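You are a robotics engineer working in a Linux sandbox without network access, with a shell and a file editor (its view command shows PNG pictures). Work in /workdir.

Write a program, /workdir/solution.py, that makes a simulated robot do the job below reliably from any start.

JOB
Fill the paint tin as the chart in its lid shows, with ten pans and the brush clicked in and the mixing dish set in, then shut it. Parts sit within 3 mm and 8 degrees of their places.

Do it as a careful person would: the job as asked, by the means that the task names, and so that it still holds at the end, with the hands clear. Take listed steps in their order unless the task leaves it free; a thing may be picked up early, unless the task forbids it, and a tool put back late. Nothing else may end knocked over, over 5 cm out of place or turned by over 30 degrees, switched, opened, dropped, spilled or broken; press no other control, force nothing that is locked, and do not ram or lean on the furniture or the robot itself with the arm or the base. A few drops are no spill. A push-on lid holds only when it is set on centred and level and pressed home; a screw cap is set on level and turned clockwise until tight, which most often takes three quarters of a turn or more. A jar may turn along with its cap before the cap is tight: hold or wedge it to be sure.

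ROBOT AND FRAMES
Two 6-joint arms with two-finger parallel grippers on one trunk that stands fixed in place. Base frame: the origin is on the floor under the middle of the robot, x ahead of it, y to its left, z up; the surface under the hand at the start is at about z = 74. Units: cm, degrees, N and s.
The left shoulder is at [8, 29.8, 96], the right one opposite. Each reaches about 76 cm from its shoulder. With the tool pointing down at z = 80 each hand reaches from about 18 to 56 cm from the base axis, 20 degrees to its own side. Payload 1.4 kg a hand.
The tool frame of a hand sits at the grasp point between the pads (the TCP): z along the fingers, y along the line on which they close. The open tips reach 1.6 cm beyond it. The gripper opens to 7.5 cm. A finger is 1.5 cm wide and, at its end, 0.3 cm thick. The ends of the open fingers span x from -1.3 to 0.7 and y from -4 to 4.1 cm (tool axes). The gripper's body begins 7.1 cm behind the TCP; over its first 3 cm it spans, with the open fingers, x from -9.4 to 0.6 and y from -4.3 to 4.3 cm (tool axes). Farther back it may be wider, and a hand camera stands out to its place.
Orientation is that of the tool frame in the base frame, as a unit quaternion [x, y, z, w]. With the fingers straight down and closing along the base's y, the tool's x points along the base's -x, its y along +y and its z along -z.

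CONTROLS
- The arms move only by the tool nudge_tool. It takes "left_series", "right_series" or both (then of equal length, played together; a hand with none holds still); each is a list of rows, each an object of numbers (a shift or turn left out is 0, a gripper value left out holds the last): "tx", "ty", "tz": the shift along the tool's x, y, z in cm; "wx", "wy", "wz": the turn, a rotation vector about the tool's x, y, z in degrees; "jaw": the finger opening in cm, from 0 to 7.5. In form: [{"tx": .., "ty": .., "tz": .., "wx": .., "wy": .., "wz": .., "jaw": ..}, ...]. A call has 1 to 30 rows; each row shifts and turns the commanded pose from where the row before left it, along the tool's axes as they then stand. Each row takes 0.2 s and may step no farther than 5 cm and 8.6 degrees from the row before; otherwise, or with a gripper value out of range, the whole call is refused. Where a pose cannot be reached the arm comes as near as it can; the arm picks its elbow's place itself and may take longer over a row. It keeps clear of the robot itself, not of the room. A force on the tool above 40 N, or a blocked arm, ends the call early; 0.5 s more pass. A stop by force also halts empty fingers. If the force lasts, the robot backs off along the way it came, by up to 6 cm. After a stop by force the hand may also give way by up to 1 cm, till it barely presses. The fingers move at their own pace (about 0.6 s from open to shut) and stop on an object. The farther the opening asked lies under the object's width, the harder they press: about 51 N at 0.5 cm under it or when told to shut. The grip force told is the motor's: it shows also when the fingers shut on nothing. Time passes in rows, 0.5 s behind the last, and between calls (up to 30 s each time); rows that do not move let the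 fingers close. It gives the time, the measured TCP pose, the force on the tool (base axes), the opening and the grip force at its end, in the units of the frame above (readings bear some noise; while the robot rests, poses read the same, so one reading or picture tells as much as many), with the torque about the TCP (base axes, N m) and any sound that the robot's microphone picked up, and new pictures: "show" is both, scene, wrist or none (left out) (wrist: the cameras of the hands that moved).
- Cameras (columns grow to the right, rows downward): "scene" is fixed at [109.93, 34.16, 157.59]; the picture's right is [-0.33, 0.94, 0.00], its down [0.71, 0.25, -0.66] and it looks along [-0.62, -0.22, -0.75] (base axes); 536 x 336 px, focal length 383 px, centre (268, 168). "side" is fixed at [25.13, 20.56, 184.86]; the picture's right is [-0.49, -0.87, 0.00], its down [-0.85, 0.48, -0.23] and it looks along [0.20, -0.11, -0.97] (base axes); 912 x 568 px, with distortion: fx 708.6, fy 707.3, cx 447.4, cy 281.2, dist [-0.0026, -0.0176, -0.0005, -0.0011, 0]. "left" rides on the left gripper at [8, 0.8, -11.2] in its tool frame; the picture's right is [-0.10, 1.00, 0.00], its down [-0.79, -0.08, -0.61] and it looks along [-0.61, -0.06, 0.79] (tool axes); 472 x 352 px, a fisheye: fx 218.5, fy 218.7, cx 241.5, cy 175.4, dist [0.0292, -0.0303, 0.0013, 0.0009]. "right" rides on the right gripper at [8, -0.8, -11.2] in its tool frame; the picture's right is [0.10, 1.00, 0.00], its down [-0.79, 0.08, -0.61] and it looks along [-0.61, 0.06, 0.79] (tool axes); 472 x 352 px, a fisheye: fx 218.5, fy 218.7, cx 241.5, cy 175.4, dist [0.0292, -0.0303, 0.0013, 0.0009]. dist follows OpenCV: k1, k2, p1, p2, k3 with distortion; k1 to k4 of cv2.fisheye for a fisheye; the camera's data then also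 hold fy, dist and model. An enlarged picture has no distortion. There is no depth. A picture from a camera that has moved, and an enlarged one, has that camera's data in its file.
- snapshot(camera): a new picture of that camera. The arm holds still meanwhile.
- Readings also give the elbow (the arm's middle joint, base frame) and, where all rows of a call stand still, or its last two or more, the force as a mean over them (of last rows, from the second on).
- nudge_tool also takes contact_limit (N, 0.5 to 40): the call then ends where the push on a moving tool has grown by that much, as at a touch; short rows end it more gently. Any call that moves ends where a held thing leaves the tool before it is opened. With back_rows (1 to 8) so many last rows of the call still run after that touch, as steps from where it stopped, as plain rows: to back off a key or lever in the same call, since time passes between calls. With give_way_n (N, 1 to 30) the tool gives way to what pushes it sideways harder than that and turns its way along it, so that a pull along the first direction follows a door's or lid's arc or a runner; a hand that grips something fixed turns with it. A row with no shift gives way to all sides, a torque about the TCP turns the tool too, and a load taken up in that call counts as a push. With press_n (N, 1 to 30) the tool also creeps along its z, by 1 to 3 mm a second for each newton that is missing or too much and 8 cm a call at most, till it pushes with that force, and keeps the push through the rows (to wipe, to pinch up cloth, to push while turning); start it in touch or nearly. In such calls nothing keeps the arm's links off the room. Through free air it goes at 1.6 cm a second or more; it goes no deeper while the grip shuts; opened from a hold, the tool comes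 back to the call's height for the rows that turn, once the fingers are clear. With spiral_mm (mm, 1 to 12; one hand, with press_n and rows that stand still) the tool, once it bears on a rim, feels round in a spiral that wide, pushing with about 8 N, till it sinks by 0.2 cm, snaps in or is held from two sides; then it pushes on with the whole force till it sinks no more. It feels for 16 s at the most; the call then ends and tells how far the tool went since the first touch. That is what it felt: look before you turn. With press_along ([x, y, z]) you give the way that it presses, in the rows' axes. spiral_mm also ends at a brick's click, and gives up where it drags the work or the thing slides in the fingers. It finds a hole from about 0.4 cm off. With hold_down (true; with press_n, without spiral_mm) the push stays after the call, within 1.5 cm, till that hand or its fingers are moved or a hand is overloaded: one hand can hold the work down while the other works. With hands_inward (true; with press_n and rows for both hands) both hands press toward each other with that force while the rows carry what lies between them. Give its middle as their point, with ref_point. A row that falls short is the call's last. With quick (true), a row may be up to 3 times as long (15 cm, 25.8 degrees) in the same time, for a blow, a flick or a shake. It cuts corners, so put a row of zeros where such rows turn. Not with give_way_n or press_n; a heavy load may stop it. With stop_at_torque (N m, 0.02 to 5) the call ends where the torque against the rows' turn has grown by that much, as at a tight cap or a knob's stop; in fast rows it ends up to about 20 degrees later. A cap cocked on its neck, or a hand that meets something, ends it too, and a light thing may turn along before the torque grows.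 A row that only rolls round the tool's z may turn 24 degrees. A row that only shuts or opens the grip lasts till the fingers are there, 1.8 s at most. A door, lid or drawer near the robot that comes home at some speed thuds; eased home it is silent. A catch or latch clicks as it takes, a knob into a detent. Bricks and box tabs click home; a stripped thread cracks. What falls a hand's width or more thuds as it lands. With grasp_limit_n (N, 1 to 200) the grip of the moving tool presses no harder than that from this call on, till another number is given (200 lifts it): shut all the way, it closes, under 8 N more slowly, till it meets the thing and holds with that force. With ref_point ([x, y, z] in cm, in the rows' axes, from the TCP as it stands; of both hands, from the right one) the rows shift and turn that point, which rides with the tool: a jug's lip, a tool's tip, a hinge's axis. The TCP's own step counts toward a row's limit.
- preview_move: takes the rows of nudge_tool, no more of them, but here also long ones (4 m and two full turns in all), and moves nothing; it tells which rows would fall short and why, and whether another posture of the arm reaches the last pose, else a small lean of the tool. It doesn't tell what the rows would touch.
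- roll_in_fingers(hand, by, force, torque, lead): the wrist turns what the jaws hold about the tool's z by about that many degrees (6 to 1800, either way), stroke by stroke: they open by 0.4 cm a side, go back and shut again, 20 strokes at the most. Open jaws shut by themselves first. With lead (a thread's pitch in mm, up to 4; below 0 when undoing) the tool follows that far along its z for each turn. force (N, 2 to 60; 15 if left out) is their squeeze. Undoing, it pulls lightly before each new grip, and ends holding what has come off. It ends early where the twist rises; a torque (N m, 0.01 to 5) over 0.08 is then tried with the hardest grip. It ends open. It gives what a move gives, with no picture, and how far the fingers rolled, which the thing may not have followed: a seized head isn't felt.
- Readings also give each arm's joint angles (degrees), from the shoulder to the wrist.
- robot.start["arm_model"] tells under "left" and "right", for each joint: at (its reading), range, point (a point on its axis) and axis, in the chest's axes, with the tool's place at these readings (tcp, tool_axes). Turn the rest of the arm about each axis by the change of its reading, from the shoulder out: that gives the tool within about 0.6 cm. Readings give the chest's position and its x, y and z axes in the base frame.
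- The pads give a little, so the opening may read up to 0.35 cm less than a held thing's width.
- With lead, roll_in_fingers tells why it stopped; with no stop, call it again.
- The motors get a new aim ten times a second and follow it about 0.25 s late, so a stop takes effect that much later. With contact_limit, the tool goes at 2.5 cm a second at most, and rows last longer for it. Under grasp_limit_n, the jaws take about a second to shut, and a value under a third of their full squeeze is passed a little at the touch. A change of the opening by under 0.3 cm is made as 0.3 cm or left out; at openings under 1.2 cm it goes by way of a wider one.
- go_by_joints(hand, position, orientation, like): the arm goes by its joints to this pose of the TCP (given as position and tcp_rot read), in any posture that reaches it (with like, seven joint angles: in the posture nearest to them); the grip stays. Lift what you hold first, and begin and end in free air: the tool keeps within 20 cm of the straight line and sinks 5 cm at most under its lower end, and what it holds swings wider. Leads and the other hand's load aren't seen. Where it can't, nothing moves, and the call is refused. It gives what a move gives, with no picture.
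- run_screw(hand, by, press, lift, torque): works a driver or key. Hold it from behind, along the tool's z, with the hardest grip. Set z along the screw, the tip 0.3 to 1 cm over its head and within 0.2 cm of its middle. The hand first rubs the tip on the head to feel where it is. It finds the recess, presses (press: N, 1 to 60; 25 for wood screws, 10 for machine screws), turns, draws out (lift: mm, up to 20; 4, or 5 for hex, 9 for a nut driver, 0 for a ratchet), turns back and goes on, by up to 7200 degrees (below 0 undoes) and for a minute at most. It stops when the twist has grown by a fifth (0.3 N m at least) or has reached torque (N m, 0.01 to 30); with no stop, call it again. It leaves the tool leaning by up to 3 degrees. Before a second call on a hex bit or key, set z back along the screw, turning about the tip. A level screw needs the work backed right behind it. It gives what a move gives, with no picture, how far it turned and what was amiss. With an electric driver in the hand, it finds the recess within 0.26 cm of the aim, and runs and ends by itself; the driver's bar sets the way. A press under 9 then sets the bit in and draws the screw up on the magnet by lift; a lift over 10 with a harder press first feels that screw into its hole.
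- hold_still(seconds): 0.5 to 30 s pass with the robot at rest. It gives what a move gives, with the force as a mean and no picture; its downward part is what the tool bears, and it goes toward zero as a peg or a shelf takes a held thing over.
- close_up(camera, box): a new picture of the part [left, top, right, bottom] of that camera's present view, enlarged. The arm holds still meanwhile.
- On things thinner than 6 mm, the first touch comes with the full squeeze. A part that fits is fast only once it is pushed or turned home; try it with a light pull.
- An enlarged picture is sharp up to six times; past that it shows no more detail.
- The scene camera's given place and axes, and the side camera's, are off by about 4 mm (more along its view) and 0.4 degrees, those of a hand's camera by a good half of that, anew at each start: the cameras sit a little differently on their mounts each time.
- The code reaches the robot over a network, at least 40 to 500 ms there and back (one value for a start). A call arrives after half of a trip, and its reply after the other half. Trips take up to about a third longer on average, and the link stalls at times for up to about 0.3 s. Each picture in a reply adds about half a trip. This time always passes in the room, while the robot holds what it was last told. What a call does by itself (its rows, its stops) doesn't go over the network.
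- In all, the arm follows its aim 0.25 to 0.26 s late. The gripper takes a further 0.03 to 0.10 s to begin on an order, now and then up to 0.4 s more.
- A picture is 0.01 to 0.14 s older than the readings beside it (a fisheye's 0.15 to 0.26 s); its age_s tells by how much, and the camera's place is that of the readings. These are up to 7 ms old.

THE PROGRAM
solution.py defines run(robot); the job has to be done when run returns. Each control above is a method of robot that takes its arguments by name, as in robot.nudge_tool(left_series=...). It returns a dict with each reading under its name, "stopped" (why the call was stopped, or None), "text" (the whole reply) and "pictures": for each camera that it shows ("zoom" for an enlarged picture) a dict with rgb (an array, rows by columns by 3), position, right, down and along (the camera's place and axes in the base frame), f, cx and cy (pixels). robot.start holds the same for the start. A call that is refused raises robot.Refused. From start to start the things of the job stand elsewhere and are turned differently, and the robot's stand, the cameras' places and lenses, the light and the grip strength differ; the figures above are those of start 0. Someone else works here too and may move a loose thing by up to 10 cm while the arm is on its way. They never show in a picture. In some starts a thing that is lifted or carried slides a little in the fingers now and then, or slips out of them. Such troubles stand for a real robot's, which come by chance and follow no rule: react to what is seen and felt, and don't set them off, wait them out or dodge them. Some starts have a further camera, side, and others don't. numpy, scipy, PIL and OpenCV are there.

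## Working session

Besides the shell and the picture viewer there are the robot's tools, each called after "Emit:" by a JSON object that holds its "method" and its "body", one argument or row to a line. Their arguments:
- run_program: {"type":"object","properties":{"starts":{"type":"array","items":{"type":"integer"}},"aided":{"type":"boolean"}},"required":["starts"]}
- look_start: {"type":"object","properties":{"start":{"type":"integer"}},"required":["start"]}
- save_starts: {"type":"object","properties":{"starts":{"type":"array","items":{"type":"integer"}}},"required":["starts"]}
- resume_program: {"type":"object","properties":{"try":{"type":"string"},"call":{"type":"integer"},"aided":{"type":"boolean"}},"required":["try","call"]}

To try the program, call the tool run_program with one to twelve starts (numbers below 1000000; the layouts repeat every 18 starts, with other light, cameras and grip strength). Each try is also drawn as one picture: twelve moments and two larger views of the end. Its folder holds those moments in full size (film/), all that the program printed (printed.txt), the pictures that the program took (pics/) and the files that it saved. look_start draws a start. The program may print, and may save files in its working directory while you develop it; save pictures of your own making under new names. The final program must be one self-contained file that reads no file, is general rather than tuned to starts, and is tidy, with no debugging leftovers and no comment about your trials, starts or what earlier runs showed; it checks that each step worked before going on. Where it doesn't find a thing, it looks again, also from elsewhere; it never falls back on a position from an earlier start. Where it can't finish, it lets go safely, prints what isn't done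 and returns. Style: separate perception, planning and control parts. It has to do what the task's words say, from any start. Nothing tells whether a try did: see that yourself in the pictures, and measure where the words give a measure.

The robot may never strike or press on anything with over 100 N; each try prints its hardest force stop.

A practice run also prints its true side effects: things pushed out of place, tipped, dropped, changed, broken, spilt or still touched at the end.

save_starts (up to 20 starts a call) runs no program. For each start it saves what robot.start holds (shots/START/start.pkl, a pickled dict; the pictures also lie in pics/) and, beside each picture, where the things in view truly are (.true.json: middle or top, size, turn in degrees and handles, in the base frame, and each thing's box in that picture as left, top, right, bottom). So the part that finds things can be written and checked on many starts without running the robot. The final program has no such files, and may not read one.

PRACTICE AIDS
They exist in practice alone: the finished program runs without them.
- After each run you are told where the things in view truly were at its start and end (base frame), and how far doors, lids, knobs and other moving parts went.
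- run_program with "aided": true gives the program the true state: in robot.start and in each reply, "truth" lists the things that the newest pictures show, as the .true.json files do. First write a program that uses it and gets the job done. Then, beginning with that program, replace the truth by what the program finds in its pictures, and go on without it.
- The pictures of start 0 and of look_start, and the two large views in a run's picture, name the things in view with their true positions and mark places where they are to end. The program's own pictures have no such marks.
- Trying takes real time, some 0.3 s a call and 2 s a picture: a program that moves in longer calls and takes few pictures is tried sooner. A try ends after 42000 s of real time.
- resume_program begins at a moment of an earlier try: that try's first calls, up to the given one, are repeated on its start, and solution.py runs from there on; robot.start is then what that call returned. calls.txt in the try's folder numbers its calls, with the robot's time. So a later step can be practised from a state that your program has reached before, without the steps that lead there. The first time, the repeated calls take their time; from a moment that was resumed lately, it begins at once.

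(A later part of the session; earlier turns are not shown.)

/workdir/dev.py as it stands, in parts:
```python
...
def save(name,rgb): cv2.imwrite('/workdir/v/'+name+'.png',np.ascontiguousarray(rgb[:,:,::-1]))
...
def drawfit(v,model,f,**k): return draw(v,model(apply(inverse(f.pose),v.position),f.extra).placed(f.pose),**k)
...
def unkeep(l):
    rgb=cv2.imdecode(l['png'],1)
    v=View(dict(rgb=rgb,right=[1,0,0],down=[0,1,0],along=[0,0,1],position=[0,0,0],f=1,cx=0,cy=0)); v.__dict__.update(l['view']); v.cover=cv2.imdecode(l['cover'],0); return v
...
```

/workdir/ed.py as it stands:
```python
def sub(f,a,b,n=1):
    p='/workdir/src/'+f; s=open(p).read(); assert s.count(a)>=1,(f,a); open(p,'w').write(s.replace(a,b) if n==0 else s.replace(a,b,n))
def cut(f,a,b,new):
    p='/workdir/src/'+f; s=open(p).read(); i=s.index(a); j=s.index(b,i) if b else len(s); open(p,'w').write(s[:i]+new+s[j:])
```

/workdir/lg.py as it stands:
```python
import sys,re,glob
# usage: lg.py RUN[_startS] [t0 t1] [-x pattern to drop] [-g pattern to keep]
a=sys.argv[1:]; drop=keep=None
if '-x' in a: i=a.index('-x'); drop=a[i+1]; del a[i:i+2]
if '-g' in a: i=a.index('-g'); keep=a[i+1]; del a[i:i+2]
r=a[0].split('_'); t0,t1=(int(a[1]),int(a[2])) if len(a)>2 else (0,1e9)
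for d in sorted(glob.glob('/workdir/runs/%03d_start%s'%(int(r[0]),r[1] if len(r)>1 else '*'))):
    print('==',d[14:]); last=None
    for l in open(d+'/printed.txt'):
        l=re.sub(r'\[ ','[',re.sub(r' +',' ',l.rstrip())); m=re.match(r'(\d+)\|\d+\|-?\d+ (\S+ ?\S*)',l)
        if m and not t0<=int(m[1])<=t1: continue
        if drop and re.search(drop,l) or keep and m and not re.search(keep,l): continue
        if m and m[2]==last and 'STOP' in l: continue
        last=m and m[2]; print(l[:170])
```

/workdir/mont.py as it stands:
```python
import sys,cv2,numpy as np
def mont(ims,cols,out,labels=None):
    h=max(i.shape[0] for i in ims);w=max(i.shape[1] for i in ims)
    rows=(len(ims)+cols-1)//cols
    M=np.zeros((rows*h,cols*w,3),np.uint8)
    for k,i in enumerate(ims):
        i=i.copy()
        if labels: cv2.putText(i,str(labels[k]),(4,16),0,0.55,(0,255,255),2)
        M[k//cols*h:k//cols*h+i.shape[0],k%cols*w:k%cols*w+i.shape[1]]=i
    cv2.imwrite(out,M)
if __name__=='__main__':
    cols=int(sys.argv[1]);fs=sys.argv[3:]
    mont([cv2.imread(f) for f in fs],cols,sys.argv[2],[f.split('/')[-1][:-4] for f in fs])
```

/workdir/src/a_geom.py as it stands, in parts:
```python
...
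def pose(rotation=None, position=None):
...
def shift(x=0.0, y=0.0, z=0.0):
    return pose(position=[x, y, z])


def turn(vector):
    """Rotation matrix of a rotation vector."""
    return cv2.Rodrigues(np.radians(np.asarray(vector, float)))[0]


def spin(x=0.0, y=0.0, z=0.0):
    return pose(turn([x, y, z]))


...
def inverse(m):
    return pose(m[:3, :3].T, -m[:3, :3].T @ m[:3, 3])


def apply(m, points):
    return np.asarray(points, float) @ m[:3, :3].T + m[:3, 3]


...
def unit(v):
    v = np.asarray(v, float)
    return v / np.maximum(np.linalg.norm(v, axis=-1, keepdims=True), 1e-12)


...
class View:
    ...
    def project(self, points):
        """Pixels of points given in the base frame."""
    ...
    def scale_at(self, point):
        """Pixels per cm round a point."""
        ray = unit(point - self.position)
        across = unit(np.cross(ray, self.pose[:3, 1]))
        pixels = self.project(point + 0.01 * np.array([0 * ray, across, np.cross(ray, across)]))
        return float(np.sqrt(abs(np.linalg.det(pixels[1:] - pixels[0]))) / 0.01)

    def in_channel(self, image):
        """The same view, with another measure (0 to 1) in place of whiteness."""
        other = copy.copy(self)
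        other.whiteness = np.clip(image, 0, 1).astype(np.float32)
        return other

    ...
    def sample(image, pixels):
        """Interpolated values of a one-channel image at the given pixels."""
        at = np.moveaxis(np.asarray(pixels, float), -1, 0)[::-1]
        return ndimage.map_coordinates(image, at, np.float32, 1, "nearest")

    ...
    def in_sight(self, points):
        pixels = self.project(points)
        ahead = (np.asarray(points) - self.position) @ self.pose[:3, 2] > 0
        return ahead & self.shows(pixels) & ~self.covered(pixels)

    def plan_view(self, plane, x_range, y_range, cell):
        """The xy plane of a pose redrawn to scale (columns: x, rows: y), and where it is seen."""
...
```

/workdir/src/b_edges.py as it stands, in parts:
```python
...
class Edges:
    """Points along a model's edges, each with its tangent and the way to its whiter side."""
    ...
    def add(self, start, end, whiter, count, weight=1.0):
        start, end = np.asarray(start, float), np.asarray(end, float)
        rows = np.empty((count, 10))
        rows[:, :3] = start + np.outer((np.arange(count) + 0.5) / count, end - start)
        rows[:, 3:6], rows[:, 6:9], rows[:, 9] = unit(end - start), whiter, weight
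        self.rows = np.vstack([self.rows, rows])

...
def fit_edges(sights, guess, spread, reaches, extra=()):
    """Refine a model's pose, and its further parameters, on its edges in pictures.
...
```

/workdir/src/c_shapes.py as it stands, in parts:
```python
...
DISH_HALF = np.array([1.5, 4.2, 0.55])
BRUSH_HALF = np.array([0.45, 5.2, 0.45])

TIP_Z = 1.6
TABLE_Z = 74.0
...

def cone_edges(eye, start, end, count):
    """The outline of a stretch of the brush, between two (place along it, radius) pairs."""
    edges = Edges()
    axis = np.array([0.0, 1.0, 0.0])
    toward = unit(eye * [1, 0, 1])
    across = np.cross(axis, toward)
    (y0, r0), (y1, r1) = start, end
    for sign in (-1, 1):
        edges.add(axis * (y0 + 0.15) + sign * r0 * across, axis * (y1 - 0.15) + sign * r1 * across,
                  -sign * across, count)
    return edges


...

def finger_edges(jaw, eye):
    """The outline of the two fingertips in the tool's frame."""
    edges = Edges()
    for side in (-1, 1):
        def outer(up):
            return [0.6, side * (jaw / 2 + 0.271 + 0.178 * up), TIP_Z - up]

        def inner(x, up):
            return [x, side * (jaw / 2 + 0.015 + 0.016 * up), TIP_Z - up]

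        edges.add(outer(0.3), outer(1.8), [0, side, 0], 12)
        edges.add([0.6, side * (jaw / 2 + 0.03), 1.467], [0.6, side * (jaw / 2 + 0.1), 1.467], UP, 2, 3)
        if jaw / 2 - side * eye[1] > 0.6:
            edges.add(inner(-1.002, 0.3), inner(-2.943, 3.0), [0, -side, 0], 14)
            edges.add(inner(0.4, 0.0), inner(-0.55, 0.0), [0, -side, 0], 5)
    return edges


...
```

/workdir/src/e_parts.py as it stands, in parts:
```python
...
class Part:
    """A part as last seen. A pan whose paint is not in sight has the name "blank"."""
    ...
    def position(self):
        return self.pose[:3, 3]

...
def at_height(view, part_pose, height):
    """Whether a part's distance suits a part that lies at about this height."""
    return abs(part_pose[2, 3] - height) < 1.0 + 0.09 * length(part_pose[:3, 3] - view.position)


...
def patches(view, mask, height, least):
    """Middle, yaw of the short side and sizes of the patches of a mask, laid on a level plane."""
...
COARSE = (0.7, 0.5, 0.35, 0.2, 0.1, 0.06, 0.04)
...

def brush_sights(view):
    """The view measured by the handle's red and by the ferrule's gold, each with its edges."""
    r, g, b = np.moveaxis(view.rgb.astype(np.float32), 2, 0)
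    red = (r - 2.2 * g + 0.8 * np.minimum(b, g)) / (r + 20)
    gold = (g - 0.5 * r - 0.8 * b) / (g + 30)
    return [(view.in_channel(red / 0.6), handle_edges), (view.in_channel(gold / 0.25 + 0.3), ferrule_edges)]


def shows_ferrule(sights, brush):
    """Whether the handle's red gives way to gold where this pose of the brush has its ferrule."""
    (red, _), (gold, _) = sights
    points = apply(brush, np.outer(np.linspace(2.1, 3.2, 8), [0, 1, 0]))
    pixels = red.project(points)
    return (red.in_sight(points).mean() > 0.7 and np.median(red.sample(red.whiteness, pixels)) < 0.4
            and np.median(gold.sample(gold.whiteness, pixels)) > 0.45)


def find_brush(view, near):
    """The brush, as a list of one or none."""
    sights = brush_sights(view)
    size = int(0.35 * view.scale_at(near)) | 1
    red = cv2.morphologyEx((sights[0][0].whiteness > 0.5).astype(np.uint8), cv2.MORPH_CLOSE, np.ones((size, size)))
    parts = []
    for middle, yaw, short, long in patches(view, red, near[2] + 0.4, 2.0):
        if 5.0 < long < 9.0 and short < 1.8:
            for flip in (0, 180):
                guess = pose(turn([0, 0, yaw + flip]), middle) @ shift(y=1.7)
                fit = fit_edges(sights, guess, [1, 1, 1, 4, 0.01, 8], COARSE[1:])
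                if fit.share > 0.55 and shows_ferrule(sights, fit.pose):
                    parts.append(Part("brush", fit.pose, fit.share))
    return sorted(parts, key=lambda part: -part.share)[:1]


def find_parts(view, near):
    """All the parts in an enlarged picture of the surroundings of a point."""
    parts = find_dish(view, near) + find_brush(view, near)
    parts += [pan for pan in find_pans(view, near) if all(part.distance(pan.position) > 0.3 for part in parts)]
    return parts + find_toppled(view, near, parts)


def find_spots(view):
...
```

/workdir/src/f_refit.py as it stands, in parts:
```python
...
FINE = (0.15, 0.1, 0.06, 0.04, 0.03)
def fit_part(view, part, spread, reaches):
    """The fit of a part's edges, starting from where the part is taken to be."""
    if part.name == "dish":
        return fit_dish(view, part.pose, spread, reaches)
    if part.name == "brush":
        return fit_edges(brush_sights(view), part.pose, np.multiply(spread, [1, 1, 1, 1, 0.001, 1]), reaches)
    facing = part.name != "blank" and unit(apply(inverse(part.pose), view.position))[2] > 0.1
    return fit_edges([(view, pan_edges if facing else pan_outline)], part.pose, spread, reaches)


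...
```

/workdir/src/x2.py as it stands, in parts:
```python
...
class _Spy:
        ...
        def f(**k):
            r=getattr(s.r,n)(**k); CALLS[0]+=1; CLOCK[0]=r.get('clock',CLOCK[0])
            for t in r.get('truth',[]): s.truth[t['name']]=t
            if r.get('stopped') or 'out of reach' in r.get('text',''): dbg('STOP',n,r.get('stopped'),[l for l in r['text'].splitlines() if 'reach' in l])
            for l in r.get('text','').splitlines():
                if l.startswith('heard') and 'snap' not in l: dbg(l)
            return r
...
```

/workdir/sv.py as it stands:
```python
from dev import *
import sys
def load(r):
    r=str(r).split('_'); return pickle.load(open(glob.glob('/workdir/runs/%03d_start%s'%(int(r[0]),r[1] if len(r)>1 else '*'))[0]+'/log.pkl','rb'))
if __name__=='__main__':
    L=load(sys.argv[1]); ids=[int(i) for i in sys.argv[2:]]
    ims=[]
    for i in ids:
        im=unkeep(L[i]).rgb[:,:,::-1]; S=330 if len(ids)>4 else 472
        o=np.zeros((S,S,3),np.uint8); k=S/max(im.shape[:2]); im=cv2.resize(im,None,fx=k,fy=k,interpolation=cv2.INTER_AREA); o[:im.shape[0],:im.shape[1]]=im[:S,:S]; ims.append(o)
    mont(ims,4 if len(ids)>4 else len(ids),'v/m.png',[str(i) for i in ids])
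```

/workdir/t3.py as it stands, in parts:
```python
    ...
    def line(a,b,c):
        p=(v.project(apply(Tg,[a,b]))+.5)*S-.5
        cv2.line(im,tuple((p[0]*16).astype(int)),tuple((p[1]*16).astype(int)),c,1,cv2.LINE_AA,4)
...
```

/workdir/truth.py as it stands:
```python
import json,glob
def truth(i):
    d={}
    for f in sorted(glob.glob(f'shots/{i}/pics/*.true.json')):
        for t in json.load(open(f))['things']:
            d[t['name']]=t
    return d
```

View /workdir/v/m.png

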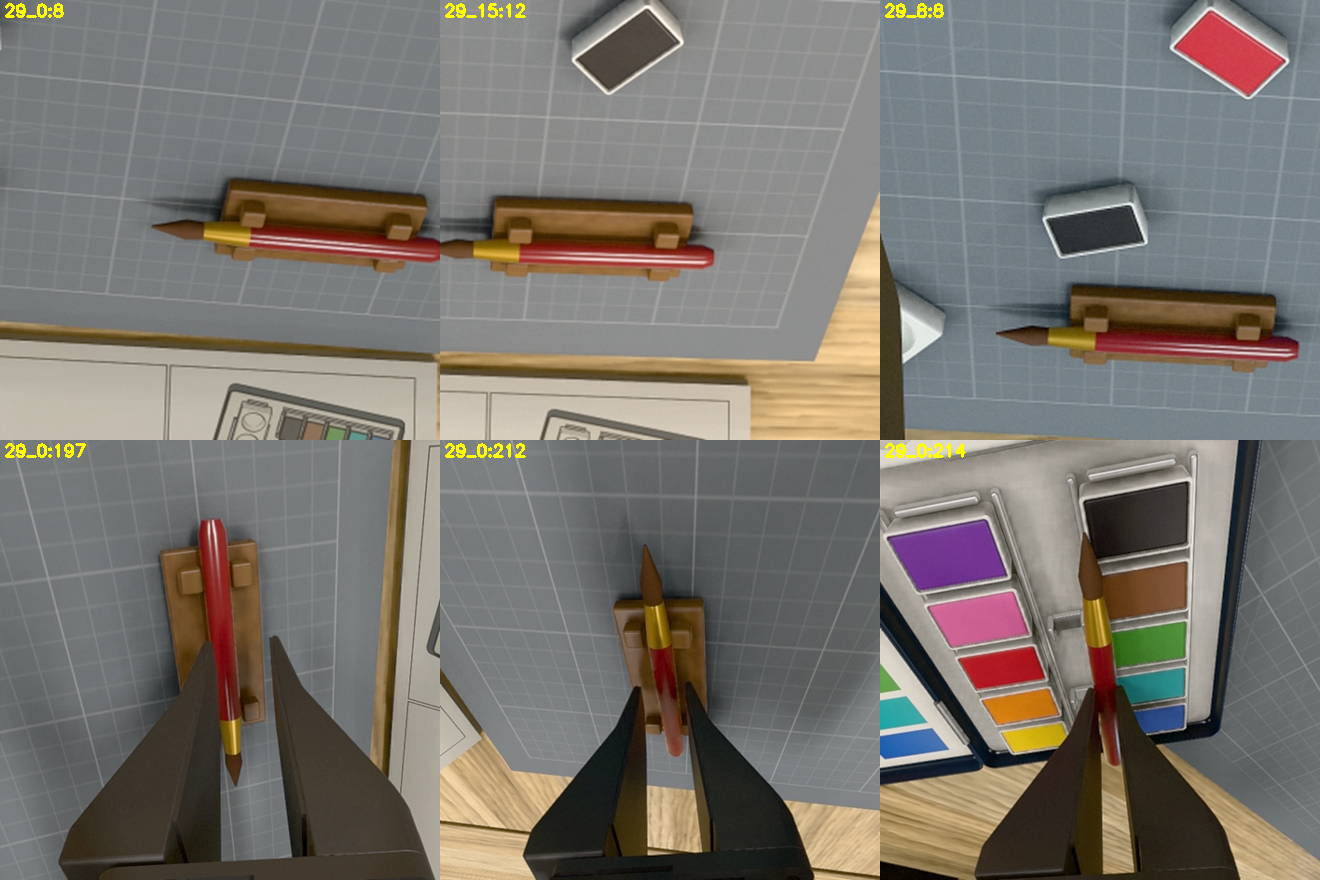

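```bash
cd /workdir; for s in 0 8 15; do python3 lg.py 29_$s -g 'press|sunk' | grep snap | cut -d' ' -f2-3 | tr '\n' ';'; echo; done; python3 lg.py 29 -g 'STOP|heard' | cut -c1-165 | grep -v 'stretched' | head -30; python3 lg.py 29_8 885 1060 -x 'spot' | cut -c1-150 | head -50
```

```text
press 21;press 21;press 16;press 21;press 21;press 21;press 21;press 21;press 16;press 21;
press 21;press 21;press 21;press 21;press 21;press 16;press 21;press 21;press 16;
press 21;press 21;press 21;press 16;press 21;press 21;press 21;press 16;press 21;press 16;
== 029_start0
120|89|31 press 21 [-1.6 1.5 23.2] (heard: snap)
259|175|52 press 21 [-0.7 0.1 23.9] (heard: snap)
305|203|61 press 16 [-1.2 0.3 18.7] (heard: snap)
366|247|78 press 21 [-2.3 -4.2 22. ] (heard: snap)
436|293|93 press 21 [-1.6 1.3 22.4] (heard: snap)
538|361|118 press 21 [-3. -3.8 21.8] (heard: snap)
577|389|127 press 21 [0. -1.8 22.9] (heard: snap)
635|427|140 press 21 [-1.4 0.8 22.9] (heard: snap)
728|486|156 press 16 [-2.1 1.2 16.4] (heard: snap)
778|520|167 press 21 [-2.4 0.8 23.7] (heard: snap)
Not done: brush is not in its place; the lid is left open.
== 029_start15
111|81|33 press 21 [-3.3 2.8 22.9] (heard: snap)
157|113|44 press 21 [-1.9 1.8 23.8] (heard: snap)
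233|154|57 press 21 [-3.5 1.7 22.6] (heard: snap)
343|220|73 press 16 [-4. 1.2 17.3] (heard: snap)
396|252|84 press 21 [-4.3 2.6 23.1] (heard: snap)
456|289|97 press 21 [-1.7 1.7 22.4] (heard: snap)
571|363|122 press 21 [1.1 0.8 22.8] (heard: snap)
642|404|135 press 16 [-2.7 1.7 17.2] (heard: snap)
875|557|198 press 21 [-2. -3.1 22.2] (heard: snap)
948|599|213 press 16 [2.3 1.1 18.1] (heard: snap)
Not done: brush is not in its place; the lid is left open.
== 029_start8
172|127|47 press 21 [-3.5 0.2 22.5] (heard: snap)
268|185|61 press 21 [-6.9 -3.4 22.5] (heard: snap)
518|355|126 press 21 [-5.7 2.5 20.9] (heard: snap)
631|424|144 STOP nudge_tool stopped in row 4 (right hand): the arm was blocked; the commanded pose is now the measured one ()
674|452|152 press 21 [-5.7 0.6 22.2] (heard: snap)
== 029_start8
885|587|186 press 11 [1.5 -1.8 12.6] ()
887|588|186 press 16 [0.6 -1.3 18.1] (heard: snap)
890|590|186 DONE blue True True
890|590|186 PART teal 0 teal [58.05 -22.89 75.04]
891|591|186 STOP nudge_tool stopped in row 1 (left hand): the force on the tool passed its limit at 40 N (the readings are from after the stop); the c
896|595|187 hover teal ((teal 1.00)) [-0.28 -0.68 0.4 -0.48 0.67 179.97]
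896|595|187 plan 0.61 18 0.00 3.00 True
899|597|188 take (0.91 8.19 [-0.33 0.16 -0.93 -0.54 0.22 -0.1 ])
902|599|189 take (0.77 0.60 [-0.14 -0.09 0.06 0.18 -0.15 -0.15])
904|600|189 gripped 2.88
909|603|189 STOP nudge_tool None (right hand out of reach, approached as far as the arm can: row 5 (row 5: the arm would meet the other arm; short by 
909|604|190 see tin (0.93 290 [2.33 0.53 0.87 3.65 -4.7 -0.57] [0.77])
911|605|190 STOP nudge_tool None (right hand out of reach, approached as far as the arm can: row 1 (row 1: the arm would meet the other arm; short by 
911|606|191 see tin (0.94 292 [-0.1 -0.01 0.06 -0.37 -0.25 -0.19] [1.11])
912|607|191 STOP nudge_tool None (right hand out of reach, approached as far as the arm can: row 1 (row 1: the arm would meet the other arm; short by 
912|608|192 see tin (0.93 290 [-0.02 -0. -0.01 0.14 -0.01 -0.01] [0.95])
914|609|192 STOP nudge_tool None (right hand out of reach, approached as far as the arm can: row 1 (row 1: the arm would meet the other arm; short by 
914|610|193 see tin (0.94 291 [-0.01 -0.01 -0.01 0.15 -0.01 -0. ] [0.79])
916|611|193 STOP nudge_tool None (right hand out of reach, approached as far as the arm can: row 2 (row 2: the arm would meet the other arm; short by 
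928|619|194 set down [57.8 -15.3 75.28] [-8.2 -1.9 3.2]
934|623|194 PART teal 1 teal [57.8 -15.3 75.28]
936|626|195 hover teal ((teal 1.00)) [0.06 -0.13 0.22 -1.45 3.05 0.38]
936|626|195 plan 1.29 18 0.00 3.00 True
939|628|196 take (0.94 6.45 [-0.11 0.14 -0.78 -0.08 0.71 -0.05])
942|630|197 take (0.78 0.91 [0.23 0.01 -0.03 -0.28 0.52 -0.1 ])
944|631|197 gripped 2.88
949|634|197 STOP nudge_tool None (right hand out of reach, approached as far as the arm can: row 6 (row 6: the arm would meet the other arm; short by 
950|636|198 see tin (0.82 105 [0.17 -0.07 -0.03 0.15 0.06 0.08] [0.84])
952|637|198 STOP nudge_tool None (right hand out of reach, approached as far as the arm can: row 1 (row 1: the arm would meet the other arm; short by 
953|639|199 see tin (0.84 108 [-0.05 -0.03 0.01 0.02 -0. -0.04] [0.82])
954|640|199 STOP nudge_tool None (right hand out of reach, approached as far as the arm can: row 1 (row 1: the arm would meet the other arm; short by 
955|642|200 see tin (0.84 107 [-0.06 -0.01 0.01 0.1 -0.02 0.01] [0.72])
957|643|200 STOP nudge_tool None (right hand out of reach, approached as far as the arm can: row 1 (row 1: the arm would meet the other arm; short by 
957|645|201 see tin (0.84 107 [0.07 0. -0.01 -0.09 0.05 -0. ] [0.78])
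959|646|201 STOP nudge_tool None (right hand out of reach, approached as far as the arm can: row 1 (row 1: the arm would meet the other arm; short by 
973|656|202 set down [57.9 -14.96 75.31] [-9. -2.9 3.8]
979|660|202 PART teal 2 teal [57.9 -14.96 75.31]
982|663|203 hover teal ((teal 1.00)) [-0.52 -0.1 0.33 -1.45 2.91 -0.43]
982|663|203 plan 1.41 25 0.00 3.00 True
985|665|204 take (0.90 13.26 [-0.83 0.32 -1.37 0.11 0.01 -0.23])
988|667|205 take (0.81 0.43 [-0.12 0.08 0.01 0.01 0.44 -0.03])
989|668|205 gripped 2.88
994|671|205 STOP nudge_tool None (right hand out of reach, approached as far as the arm can: row 6 (row 6: the arm would meet the other arm; short by 
995|673|206 see tin (0.86 102 [-0.03 0.04 0.03 0.08 0.01 0.16] [0.78])
997|674|206 STOP nudge_tool None (right hand out of reach, approached as far as the arm can: row 1 (row 1: the arm would meet the other arm; short by 
998|676|207 see tin (0.86 102 [0.06 0.01 -0.01 -0.12 0.09 0.02] [0.78])
999|677|207 STOP nudge_tool None (right hand out of reach, approached as far as the arm can: row 1 (row 1: the arm would meet the other arm; short by 
1000|679|208 see tin (0.86 102 [0. -0.01 -0.03 -0.02 -0.09 0. ] [0.78])
1001|680|208 STOP nudge_tool None (right hand out of reach, approached as far as the arm can: row 1 (row 1: the arm would meet the other arm; short by
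```

```bash
cd /workdir; grep -n 'STOP' runs/029_start8/printed.txt | grep -v 'other arm\|stretched' | cut -c1-330; sed -n '587,593p;1416,1420p' runs/029_start8/calls.txt | cut -c1-300; ls runs/029_start8/ ; python3 lg.py 29_8 860 891 -x 'line up' | cut -c1-120; python3 sv.py 29_8 184 186 187 438
```

```text
262:631|424|144 STOP nudge_tool stopped in row 4 (right hand): the arm was blocked; the commanded pose is now the measured one ()
329:801|530|175 STOP nudge_tool stopped in row 4 (right hand): the arm was blocked (hand on something outside); the commanded pose is now the measured one ()
340:837|553|179 STOP nudge_tool stopped in row 4 (left hand): the arm was blocked (hand on something outside); the commanded pose is now the measured one ()
351:863|571|182 STOP nudge_tool stopped in row 4 (left hand): the arm was blocked (hand on something outside); the commanded pose is now the measured one ()
364:891|591|186 STOP nudge_tool stopped in row 1 (left hand): the force on the tool passed its limit at 40 N (the readings are from after the stop); the commanded pose is now the measured one ()
638:1750|1204|334 STOP nudge_tool stopped in row 4 (right hand): the arm was blocked (hand on something outside); the commanded pose is now the measured one ()
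763:2037|1418|437 STOP go_by_joints stopped (left hand): the force on the tool passed its limit at 40 N (the readings are from after the stop); the commanded pose is now the measured one ()
816:2183|1511|467 STOP nudge_tool stopped in row 4 (left hand): the arm was blocked (hand on something outside); the commanded pose is now the measured one ()
829:2212|1531|471 STOP nudge_tool stopped in row 4 (left hand): the arm was blocked (hand on something outside); the commanded pose is now the measured one ()
843:2240|1551|475 STOP nudge_tool stopped in row 3 (left hand): the arm was blocked (hand on something outside); the commanded pose is now the measured one ()
587 885.5 s nudge_tool
588 887.0 s nudge_tool
589 888.3 s nudge_tool
590 890.0 s nudge_tool
591 891.1 s nudge_tool
592 892.0 s go_by_joints
593 895.7 s nudge_tool
1416 2031.6 s close_up
1417 2036.7 s nudge_tool
1418 2037.8 s go_by_joints
1419 2038.0 s close_up
1420 2042.5 s nudge_tool
calls.txt
film
film.png
log.pkl
pics
printed.txt
solution.py
== 029_start8
860|569|182 press 21 [1.1 -1.6 22.9] ()
862|570|182 press 26 [-4.6 1.3 28.2] ()
863|571|182 STOP nudge_tool stopped in row 4 (left hand): the arm was blocked (hand on something outside); the commanded
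868|576|183 see tin (1.00 198 [-0.08 -0.37 0.24 -0.13 -0.21 0.14] [0.39])
871|578|184 see tin (0.97 155 [0.03 0.2 -0.27 0.1 0.09 -0.12] [0.77])
871|578|184 poke 0.47
874|580|185 see tin (0.97 152 [-0.08 -0.09 -0.05 -0.15 0.04 -0.01] [0.89])
874|580|185 poke 0.33
877|582|186 see tin (0.97 143 [-0.06 -0.02 -0.01 -0.12 0.04 0.01] [0.9])
877|582|186 poke 0.14
884|586|186 press 6 [5.8 -3.2 9.1] ()
885|587|186 press 11 [1.5 -1.8 12.6] ()
887|588|186 press 16 [0.6 -1.3 18.1] (heard: snap)
890|590|186 DONE blue True True
890|590|186 PART teal 0 teal [58.05 -22.89 75.04]
891|591|186 STOP nudge_tool stopped in row 1 (left hand): the force on the tool passed its limit at 40 N (the readings a
Not done: brush is not in its place; the lid is left open.
```

View /workdir/v/m.png

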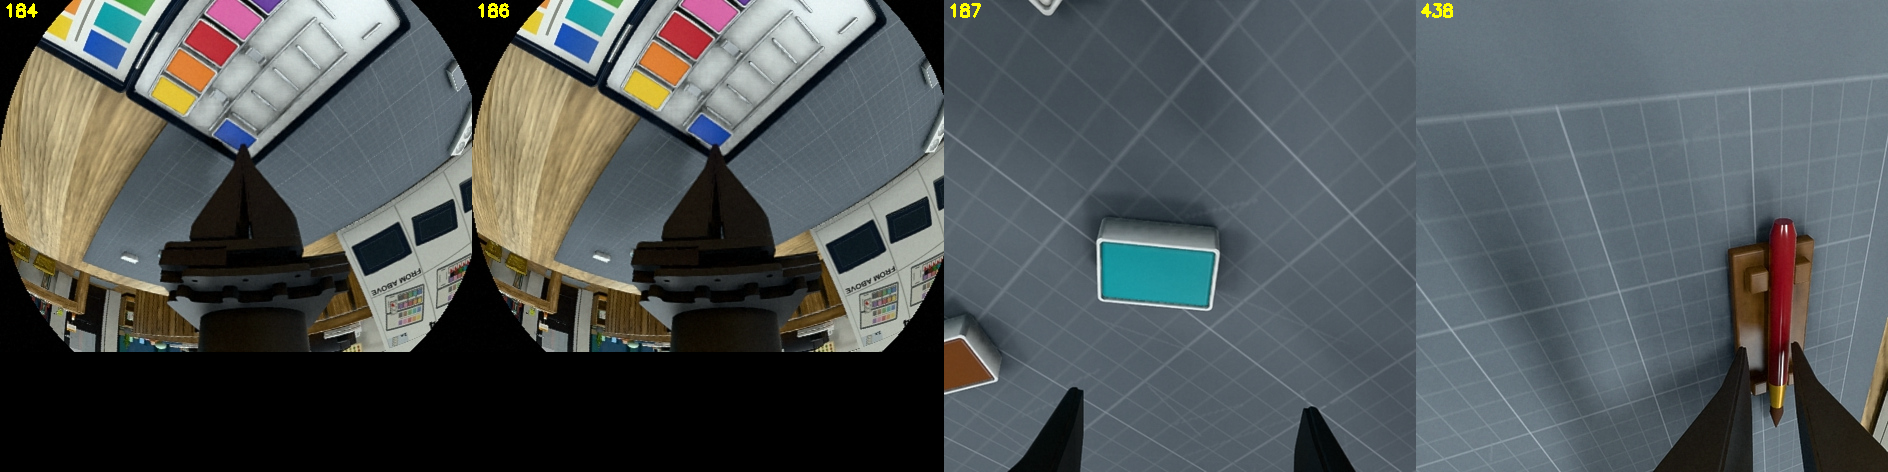

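```bash
cd /workdir; python3 lg.py 29_8 575 680 -x 'line up|see tin|press (6|11|16) |spot' | cut -c1-110;  python3 lg.py 29_8 752 865 -x 'line up|see tin|press (6|11|16|21) |spot' | cut -c1-110; python3 lg.py 29_8 1700 1760 -x 'line up|see tin|press (6|11|16|21) |spot' | cut -c1-110; python3 lg.py 29 -g sunk | grep -v '^1[1-9]..|.*0.[3-9]. 1' | cut -d' ' -f3,4 | tr '\n' ';'
```

```text
== 029_start8
577|391|134 hover pink ((pink 0.99)) [-0.27 -0.18 -0.03 -1.41 2.7 0.7 ]
577|391|134 plan 0.63 18 0.00 3.00 True
580|393|135 take (0.95 16.65 [-0.9 0.25 -1.81 0.24 -0.92 -0.14])
583|395|136 take (0.86 0.24 [-0.02 -0.01 0.04 -0.48 0.44 -0.1 ])
584|396|136 gripped 2.88
596|403|138 held (1.00 [-0. 0. 0. 0.01 -0. -0.06])
614|412|140 held (1.00 [-0. 0. 0. 0.01 -0. -0.04])
620|416|142 held (1.00 [-0. -0. 0. 0.02 -0. -0.03])
622|419|144 sunk 0.05 0.22 [-6.7 -5.8 2.8] ()
629|423|144 press 21 [-6.2 -3.9 23.1] ()
631|424|144 STOP nudge_tool stopped in row 4 (right hand): the arm was blocked; the commanded pose is now the 
637|430|146 seated pink (0.78 [0.19 0.03 0.01 1.62 -1.22 1.58])
651|437|148 poke 0.38
654|439|149 poke 0.44
657|441|150 poke 0.35
659|443|151 poke 0.36
662|445|152 poke 0.25
674|452|152 press 21 [-5.7 0.6 22.2] (heard: snap)
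677|454|152 DONE pink True True
677|454|152 PART purple 0 purple [52.74 40.04 75.42]
Not done: brush is not in its place; the lid is left open.
== 029_start8
752|501|166 seated purple (0.75 [-0.05 -0.08 0.01 0.33 0.87 0.2 ])
752|501|166 DONE purple True True
752|501|166 PART blue 0 blue [49.37 -24.99 74.96]
764|506|167 hover blue ((blue 1.00) (blank 0.80)) [-0.75 0.11 0.27 -0.06 0.18 0.09]
764|506|167 plan 0.56 18 0.00 3.00 True
767|508|168 take (0.95 7.77 [-0.19 0.23 -0.92 -0.19 0.32 -0.12])
773|511|169 take (0.90 0.68 [-0.1 0.07 0.12 0.31 0.03 0.27])
774|512|169 gripped 2.88
787|519|171 held (0.98 [0. -0.01 -0. -0. 0. 0.05])
790|522|173 held (1.00 [0. 0.01 -0. -0. 0. 0.02])
792|525|175 sunk 0.03 0.14 [-4.1 -2.7 1.9] ()
801|530|175 STOP nudge_tool stopped in row 4 (right hand): the arm was blocked (hand on something outside); th
807|536|177 seated blue (0.80 [0.15 0.02 0. 0.63 -0.98 0.61])
821|543|179 poke 0.29
836|552|179 press 26 [-3.1 0.9 27.1] ()
837|553|179 STOP nudge_tool stopped in row 4 (left hand): the arm was blocked (hand on something outside); the
846|560|181 poke 0.42
848|562|182 poke 0.30
862|570|182 press 26 [-4.6 1.3 28.2] ()
863|571|182 STOP nudge_tool stopped in row 4 (left hand): the arm was blocked (hand on something outside); the
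Not done: brush is not in its place; the lid is left open.
== 029_start8
1702|1167|318 held (1.00 [-0. 0. -0. 0.02 -0. -0.01])
1706|1170|320 held (1.00 [-0. 0. -0. 0.02 -0. -0.01])
1708|1173|322 sunk 0.11 0.39 [0.1 0. 2.4] ()
1714|1177|323 held (0.94 [-0.1 -0.01 -0.06 -0.13 -0.25 0.21])
1720|1181|325 held (0.98 [0. 0. -0. -0. 0. 0.02])
1723|1184|327 sunk 0.13 0.39 [-0.8 -0.3 2.5] ()
1729|1188|328 held (0.98 [-0. 0. 0. -0.01 -0. 0.07])
1732|1191|330 held (0.98 [-0. -0. 0. -0.01 -0. 0.05])
1740|1196|332 held (0.98 [-0. -0. 0. -0.01 -0. 0.06])
1742|1199|334 sunk 0.11 0.08 [-5.8 -4.4 1.4] ()
1750|1204|334 STOP nudge_tool stopped in row 4 (right hand): the arm was blocked (hand on something outside); 
1756|1210|336 seated brown (0.80 [0.09 -0.05 0.02 0.82 -0.24 1.28])
1756|1210|336 DONE brown True True
1756|1210|336 PART black 0 black [65.18 37.11 75.87]
Not done: brush is not in its place; the lid is left open.
;0.13 0.14;0.03 0.19;0.05 0.13;0.06 0.15;0.04 0.14;0.05 0.14;0.04 0.13;0.02 0.10;0.04 0.15;0.02 0.13;0.09 0.05;0.17 0.51;brush is;;0.04 0.25;0.04 0.14;0.05 0.16;0.04 0.20;0.04 0.16;0.04 0.13;0.12 0.12;0.05 0.13;0.25 0.34;0.09 0.12;0.08 0.15;0.05 -0.05;brush is;;0.04 0.17;0.09 0.09;0.40 1.05;0.49 1.05;0.49 1.07;0.48 1.09;0.49 1.10;0.50 1.10;0.54 1.10;0.05 0.16;0.05 0.22;0.06 0.19;0.03 0.14;0.08 -0.08;0.40 0.16;0.11 0.39;0.13 0.39;0.11 0.08;0.09 0.19;0.06 0.09;0.07 0.07;0.12 0.31;0.10 0.33;0.09 0.25;brush is;
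```

```bash
cd /workdir; cat > t36.py <<'E'
from dev import *
from sv import load
ims=[]
for r,i,p in (('29_0',8,(64.6,43,75.8)),('29_8',8,(69.2,35.2,75.8)),('29_15',12,(63,41,75.8))):
    v=unkeep(load(r)[i]); b=find_brush(v,np.array(p)-[0,0,.6])[0]
    # face the camera
    e=apply(inverse(b.pose),v.position); pl=b.pose@spin(y=np.degrees(np.arctan2(e[0],e[2])))@spin(z=90)
    print(b.position,e,np.degrees(np.arcsin(b.pose[2,1])))
    im,_=v.plan_view(pl,(-6,6),(-1,1),0.01); im=(255*(im/255)**.75).astype(np.uint8)
    for x in np.arange(-6,6.01,.5): cv2.line(im,(int((x+6)*100),0),(int((x+6)*100),20 if x%1 else 40),(0,255,0),1)
    for x in (-5.2,1.86,3.47,5.2): cv2.line(im,(int((x+6)*100),150),(int((x+6)*100),200),(0,255,255),1)
    ims.append(im)
save('m',np.vstack(ims))
E
python3 t36.py
```

```text
[63.263 43.296 76.792] [35.01   8.422 34.968] -1.5442066959073282
[74.391 36.427 76.092] [46.206  4.383 35.769] 0.8235701768478427
[62.406 40.105 76.597] [33.046 13.962 33.864] 7.204157462713563
```

View /workdir/v/m.png

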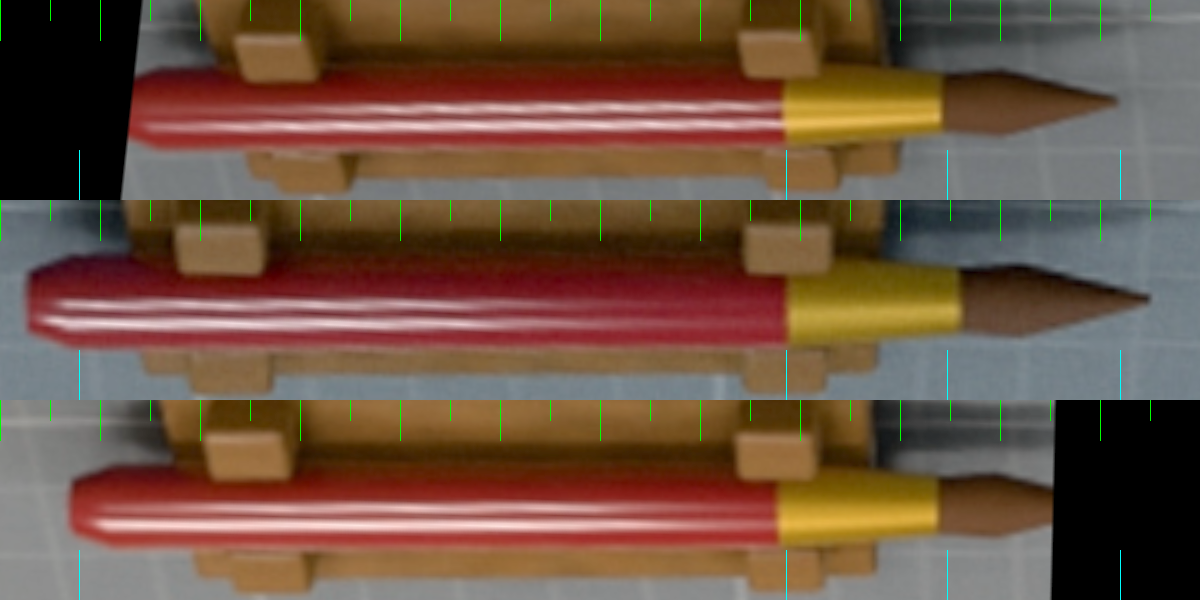

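```bash
cd /workdir; cat > /tmp/p.py <<'E'
from ed import *
cut('c_shapes.py','def cone_edges','def finger_edges','''def brush_edges(eye, profile, count):
    """The outline of a stretch of the brush; profile lists (place along it, radius) pairs."""
    edges = Edges()
    across = np.cross(ALONG, unit(eye * [1, 0, 1]))
    for (y0, r0), (y1, r1) in zip(profile, profile[1:]):
        for side in (-across, across):
            start, end = ALONG * y0 + r0 * side, ALONG * y1 + r1 * side
            trim = 0.12 * unit(end - start)
            edges.add(start + trim, end - trim, -side, max(2, round(count * (y1 - y0))))
    return edges


def ring_edges(eye, place, radius, inward):
    """The middle of the ring round the brush at a place along it, as the eye sees it."""
    edges = Edges()
    toward = unit(eye * [1, 0, 1])
    middle, run = ALONG * place + 0.96 * radius * toward, 0.5 * radius * np.cross(ALONG, toward)
    edges.add(middle - run, middle + run, inward * ALONG, 6, 2.0)
    return edges


def handle_edges(eye, extra):
    """The brush's handle; extra holds how much thicker than they are handle and ferrule seem."""
    profile = np.array([(-5.2, 0.25), (-4.65, 0.44), (1.85, 0.44)]) + [0, extra[0]]
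    return brush_edges(eye, profile, 3) + ring_edges(eye, -5.2, 0.25 if eye[1] > -5.2 else -0.25, 1)


def ferrule_edges(eye, extra):
    profile = np.array([(1.85, 0.44), (3.45, 0.3)]) + [0, extra[1]]
    return brush_edges(eye, profile, 4) + ring_edges(eye, 1.85, 0.44, 1) + ring_edges(eye, 3.45, 0.3, -1)


def hair_edges(eye, extra):
    return brush_edges(eye, [(4.0, 0.335), (5.1, 0.045)], 7)


''')
sub('c_shapes.py','BRUSH_HALF = np.array([0.45, 5.2, 0.45])\n','BRUSH_HALF = np.array([0.45, 5.2, 0.45])\nALONG = np.array([0.0, 1.0, 0.0])\n')
cut('e_parts.py','def brush_sights','def find_parts','''def brush_sights(view):
    """The view measured by the handle's red, the ferrule's gold and the hair's brown, each with its edges."""
    r, g, b = np.moveaxis(view.rgb.astype(np.float32), 2, 0)
    red = (r - 2.2 * g + 0.8 * np.minimum(b, g)) / (r + 20) / 0.6
    gold = (g - 0.5 * r - 0.8 * b) / (g + 30) / 0.25 + 0.3
    brown = 1.0 - b / (np.percentile(b, 85) + 10.0)
    return [(view.in_channel(red), handle_edges), (view.in_channel(gold), ferrule_edges),
            (view.in_channel(brown), hair_edges)]


def fit_brush(sights, guess, spread, reaches):
    return fit_edges(sights, guess, [*np.multiply(spread, [1, 1, 1, 1, 0.001, 1]), 0.05, 0.05], reaches, [0.0, 0.0])


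def shows_ferrule(sights, brush):
    """Whether the handle's red gives way to gold where this pose of the brush has its ferrule."""
    red, gold = sights[0][0], sights[1][0]
    points = apply(brush, np.outer(np.linspace(2.1, 3.2, 8), ALONG))
    pixels = red.project(points)
    return (red.in_sight(points).mean() > 0.7 and np.median(red.sample(red.whiteness, pixels)) < 0.4
            and np.median(gold.sample(gold.whiteness, pixels)) > 0.45)


def find_brush(view, near):
    """The brush, as a list of one or none."""
    sights = brush_sights(view)
    size = int(0.35 * view.scale_at(near)) | 1
    red = cv2.morphologyEx((sights[0][0].whiteness > 0.5).astype(np.uint8), cv2.MORPH_CLOSE, np.ones((size, size)))
    parts = []
    for middle, yaw, short, long in patches(view, red, near[2] + 0.4, 2.0):
        if 4.0 < long < 9.0 and short < 1.8:
            for flip, back in itertools.product((0, 180), (1.85 - long / 2, long / 2 - 5.2)):
                guess = pose(turn([0, 0, yaw + flip]), middle) @ shift(y=-back)
                fit = fit_brush(sights, guess, [1, 1, 1, 3, 3, 8], COARSE)
                if fit.share > 0.6 and shows_ferrule(sights, fit.pose) and at_height(view, fit.pose, near[2]):
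                    parts.append(Part("brush", fit.pose, fit.share))
    return sorted(parts, key=lambda part: -part.share)[:1]


''')
sub('f_refit.py','''        return fit_edges(brush_sights(view), part.pose, np.multiply(spread, [1, 1, 1, 1, 0.001, 1]), reaches)''','''        return fit_brush(brush_sights(view), part.pose, spread, reaches)''')
E
python3 /tmp/p.py; cat > t37.py <<'E'
from dev import *
from sv import load
ims=[]
for r,ids,p in (('29_0',[8,196,197,198,200,201,204,205,206,209,210,212],(64.2,45.2,75.6)),('29_8',[8,438,442,443,445,448,453,454,455],(69.2,35.2,75.6)),('29_15',[12,240,241,242,243],(64,40.2,75.6))):
  L=load(r)
  for i in ids:
    v=unkeep(L[i]); B=find_brush(v,np.array(p))
    if not B: print(r,i,None); im=v.rgb
    else:
        b=B[0]; S=brush_sights(v); f=fit_brush(S,b.pose,[2,2,2,20,20,20],FINE); e=apply(inverse(b.pose),v.position)
        print(r,i,'%.2f'%b.share,b.position.round(1),'pitch %.1f'%np.degrees(np.arcsin(b.pose[2,1])),'free z %.1f pitch %.1f'%(f.pose[2,3],np.degrees(np.arcsin(f.pose[2,1]))),f.extra.round(2),'eye',e.round(0))
        im=v.rgb.copy()
        for _,m in S: im=drawfit(v,m,f,S=1,im=im,col=(0,255,0),rad=10)
    ims.append(cv2.resize(im[:,:,::-1],(330,330),interpolation=cv2.INTER_AREA))
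mont(ims[:12],4,'v/m.png',['']*12)
E
python3 t37.py
```

```text
29_0 8 0.88 [63.9 43.3 76.2] pitch 3.3 free z 76.3 pitch 5.1 [-0.05 -0.01] eye [35. 15. 35.]
29_0 196 0.91 [64.4 45.3 75.7] pitch 2.9 free z 75.7 pitch 3.1 [-0.03 -0.02] eye [ 3. -4. 21.]
29_0 197 0.85 [64.4 45.3 75.5] pitch 2.7 free z 75.5 pitch 2.8 [-0.02 -0.03] eye [ 3. -7. 16.]
29_0 198 0.84 [64.6 45.2 75.4] pitch 2.8 free z 75.4 pitch 3.0 [-0.02 -0.01] eye [ 3. -7. 14.]
29_0 200 None
29_0 201 0.89 [63.8 45.2 75.8] pitch 2.7 free z 75.8 pitch 3.2 [-0.06 -0.02] eye [ 3. 10. 10.]
29_0 204 0.88 [60.4 45.1 76.1] pitch -1.0 free z 76.4 pitch -3.8 [-0.04 -0.04] eye [ -2. -13.  15.]
29_0 205 0.92 [60.5 44.7 75.9] pitch 1.6 free z 75.9 pitch 1.7 [-0.03 -0.04] eye [  2. -10.  15.]
29_0 206 0.87 [60.2 44.9 75.7] pitch 1.9 free z 75.5 pitch 3.2 [-0.02 -0.03] eye [  2. -11.  11.]
29_0 209 0.92 [59.7 45.1 75.8] pitch 1.4 free z 76.1 pitch 5.7 [-0.04 -0.  ] eye [ 2. 11. 16.]
29_0 210 None
29_0 212 None
29_8 8 0.80 [72.  36.3 78. ] pitch 4.6 free z 78.5 pitch -0.8 [-0.02 -0.01] eye [43. 10. 33.]
29_8 438 None
29_8 442 0.95 [70.9 36.1 77.6] pitch 0.1 free z 77.7 pitch 0.4 [-0.06 -0.04] eye [ 6. 11. 13.]
29_8 443 0.90 [70.  35.9 77.3] pitch 2.0 free z 77.3 pitch 2.9 [-0.06 -0.03] eye [ 4. 10.  8.]
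29_8 445 0.94 [69.1 36.2 77.4] pitch 0.9 free z 77.4 pitch 1.0 [-0.06  0.01] eye [ 5.  8. 13.]
29_8 448 0.83 [67.  35.3 77.1] pitch 0.4 free z 77.1 pitch 0.5 [-0.05 -0.  ] eye [ 2. 10. 12.]
29_8 453 1.00 [66.6 35.9 77.1] pitch 1.7 free z 77.1 pitch 3.5 [-0.05 -0.01] eye [ 5.  7. 16.]
29_8 454 None
29_8 455 None
29_15 12 0.86 [63.6 40.3 75.5] pitch 1.5 free z 75.5 pitch 1.5 [-0.04 -0.03] eye [35.  8. 36.]
29_15 240 None
29_15 241 None
29_15 242 None
29_15 243 0.88 [63.8 40.6 75.8] pitch 0.8 free z 75.8 pitch 0.8 [-0.03 -0.02] eye [22.  4. 25.]
```

```bash
cd /workdir; cat > t38.py <<'E'
from dev import *
from sv import load
ims=[]
for r,ids,p in (('29_0',[200,210],(64.2,45.2,75.6)),('29_8',[454],(69.2,35.2,75.6)),('29_15',[240],(64,40.2,75.6))):
  L=load(r)
  for i in ids:
    v=unkeep(L[i]); S=brush_sights(v)
    ims.append(cv2.resize(v.rgb[:,:,::-1],(330,330)))
    for s,_ in S: ims.append(cv2.resize(np.repeat((s.whiteness*255).astype(np.uint8)[...,None],3,2),(330,330)))
mont(ims[:16],4,'v/m.png',['']*16)
E
python3 t38.py
```

```text
(no output)
```

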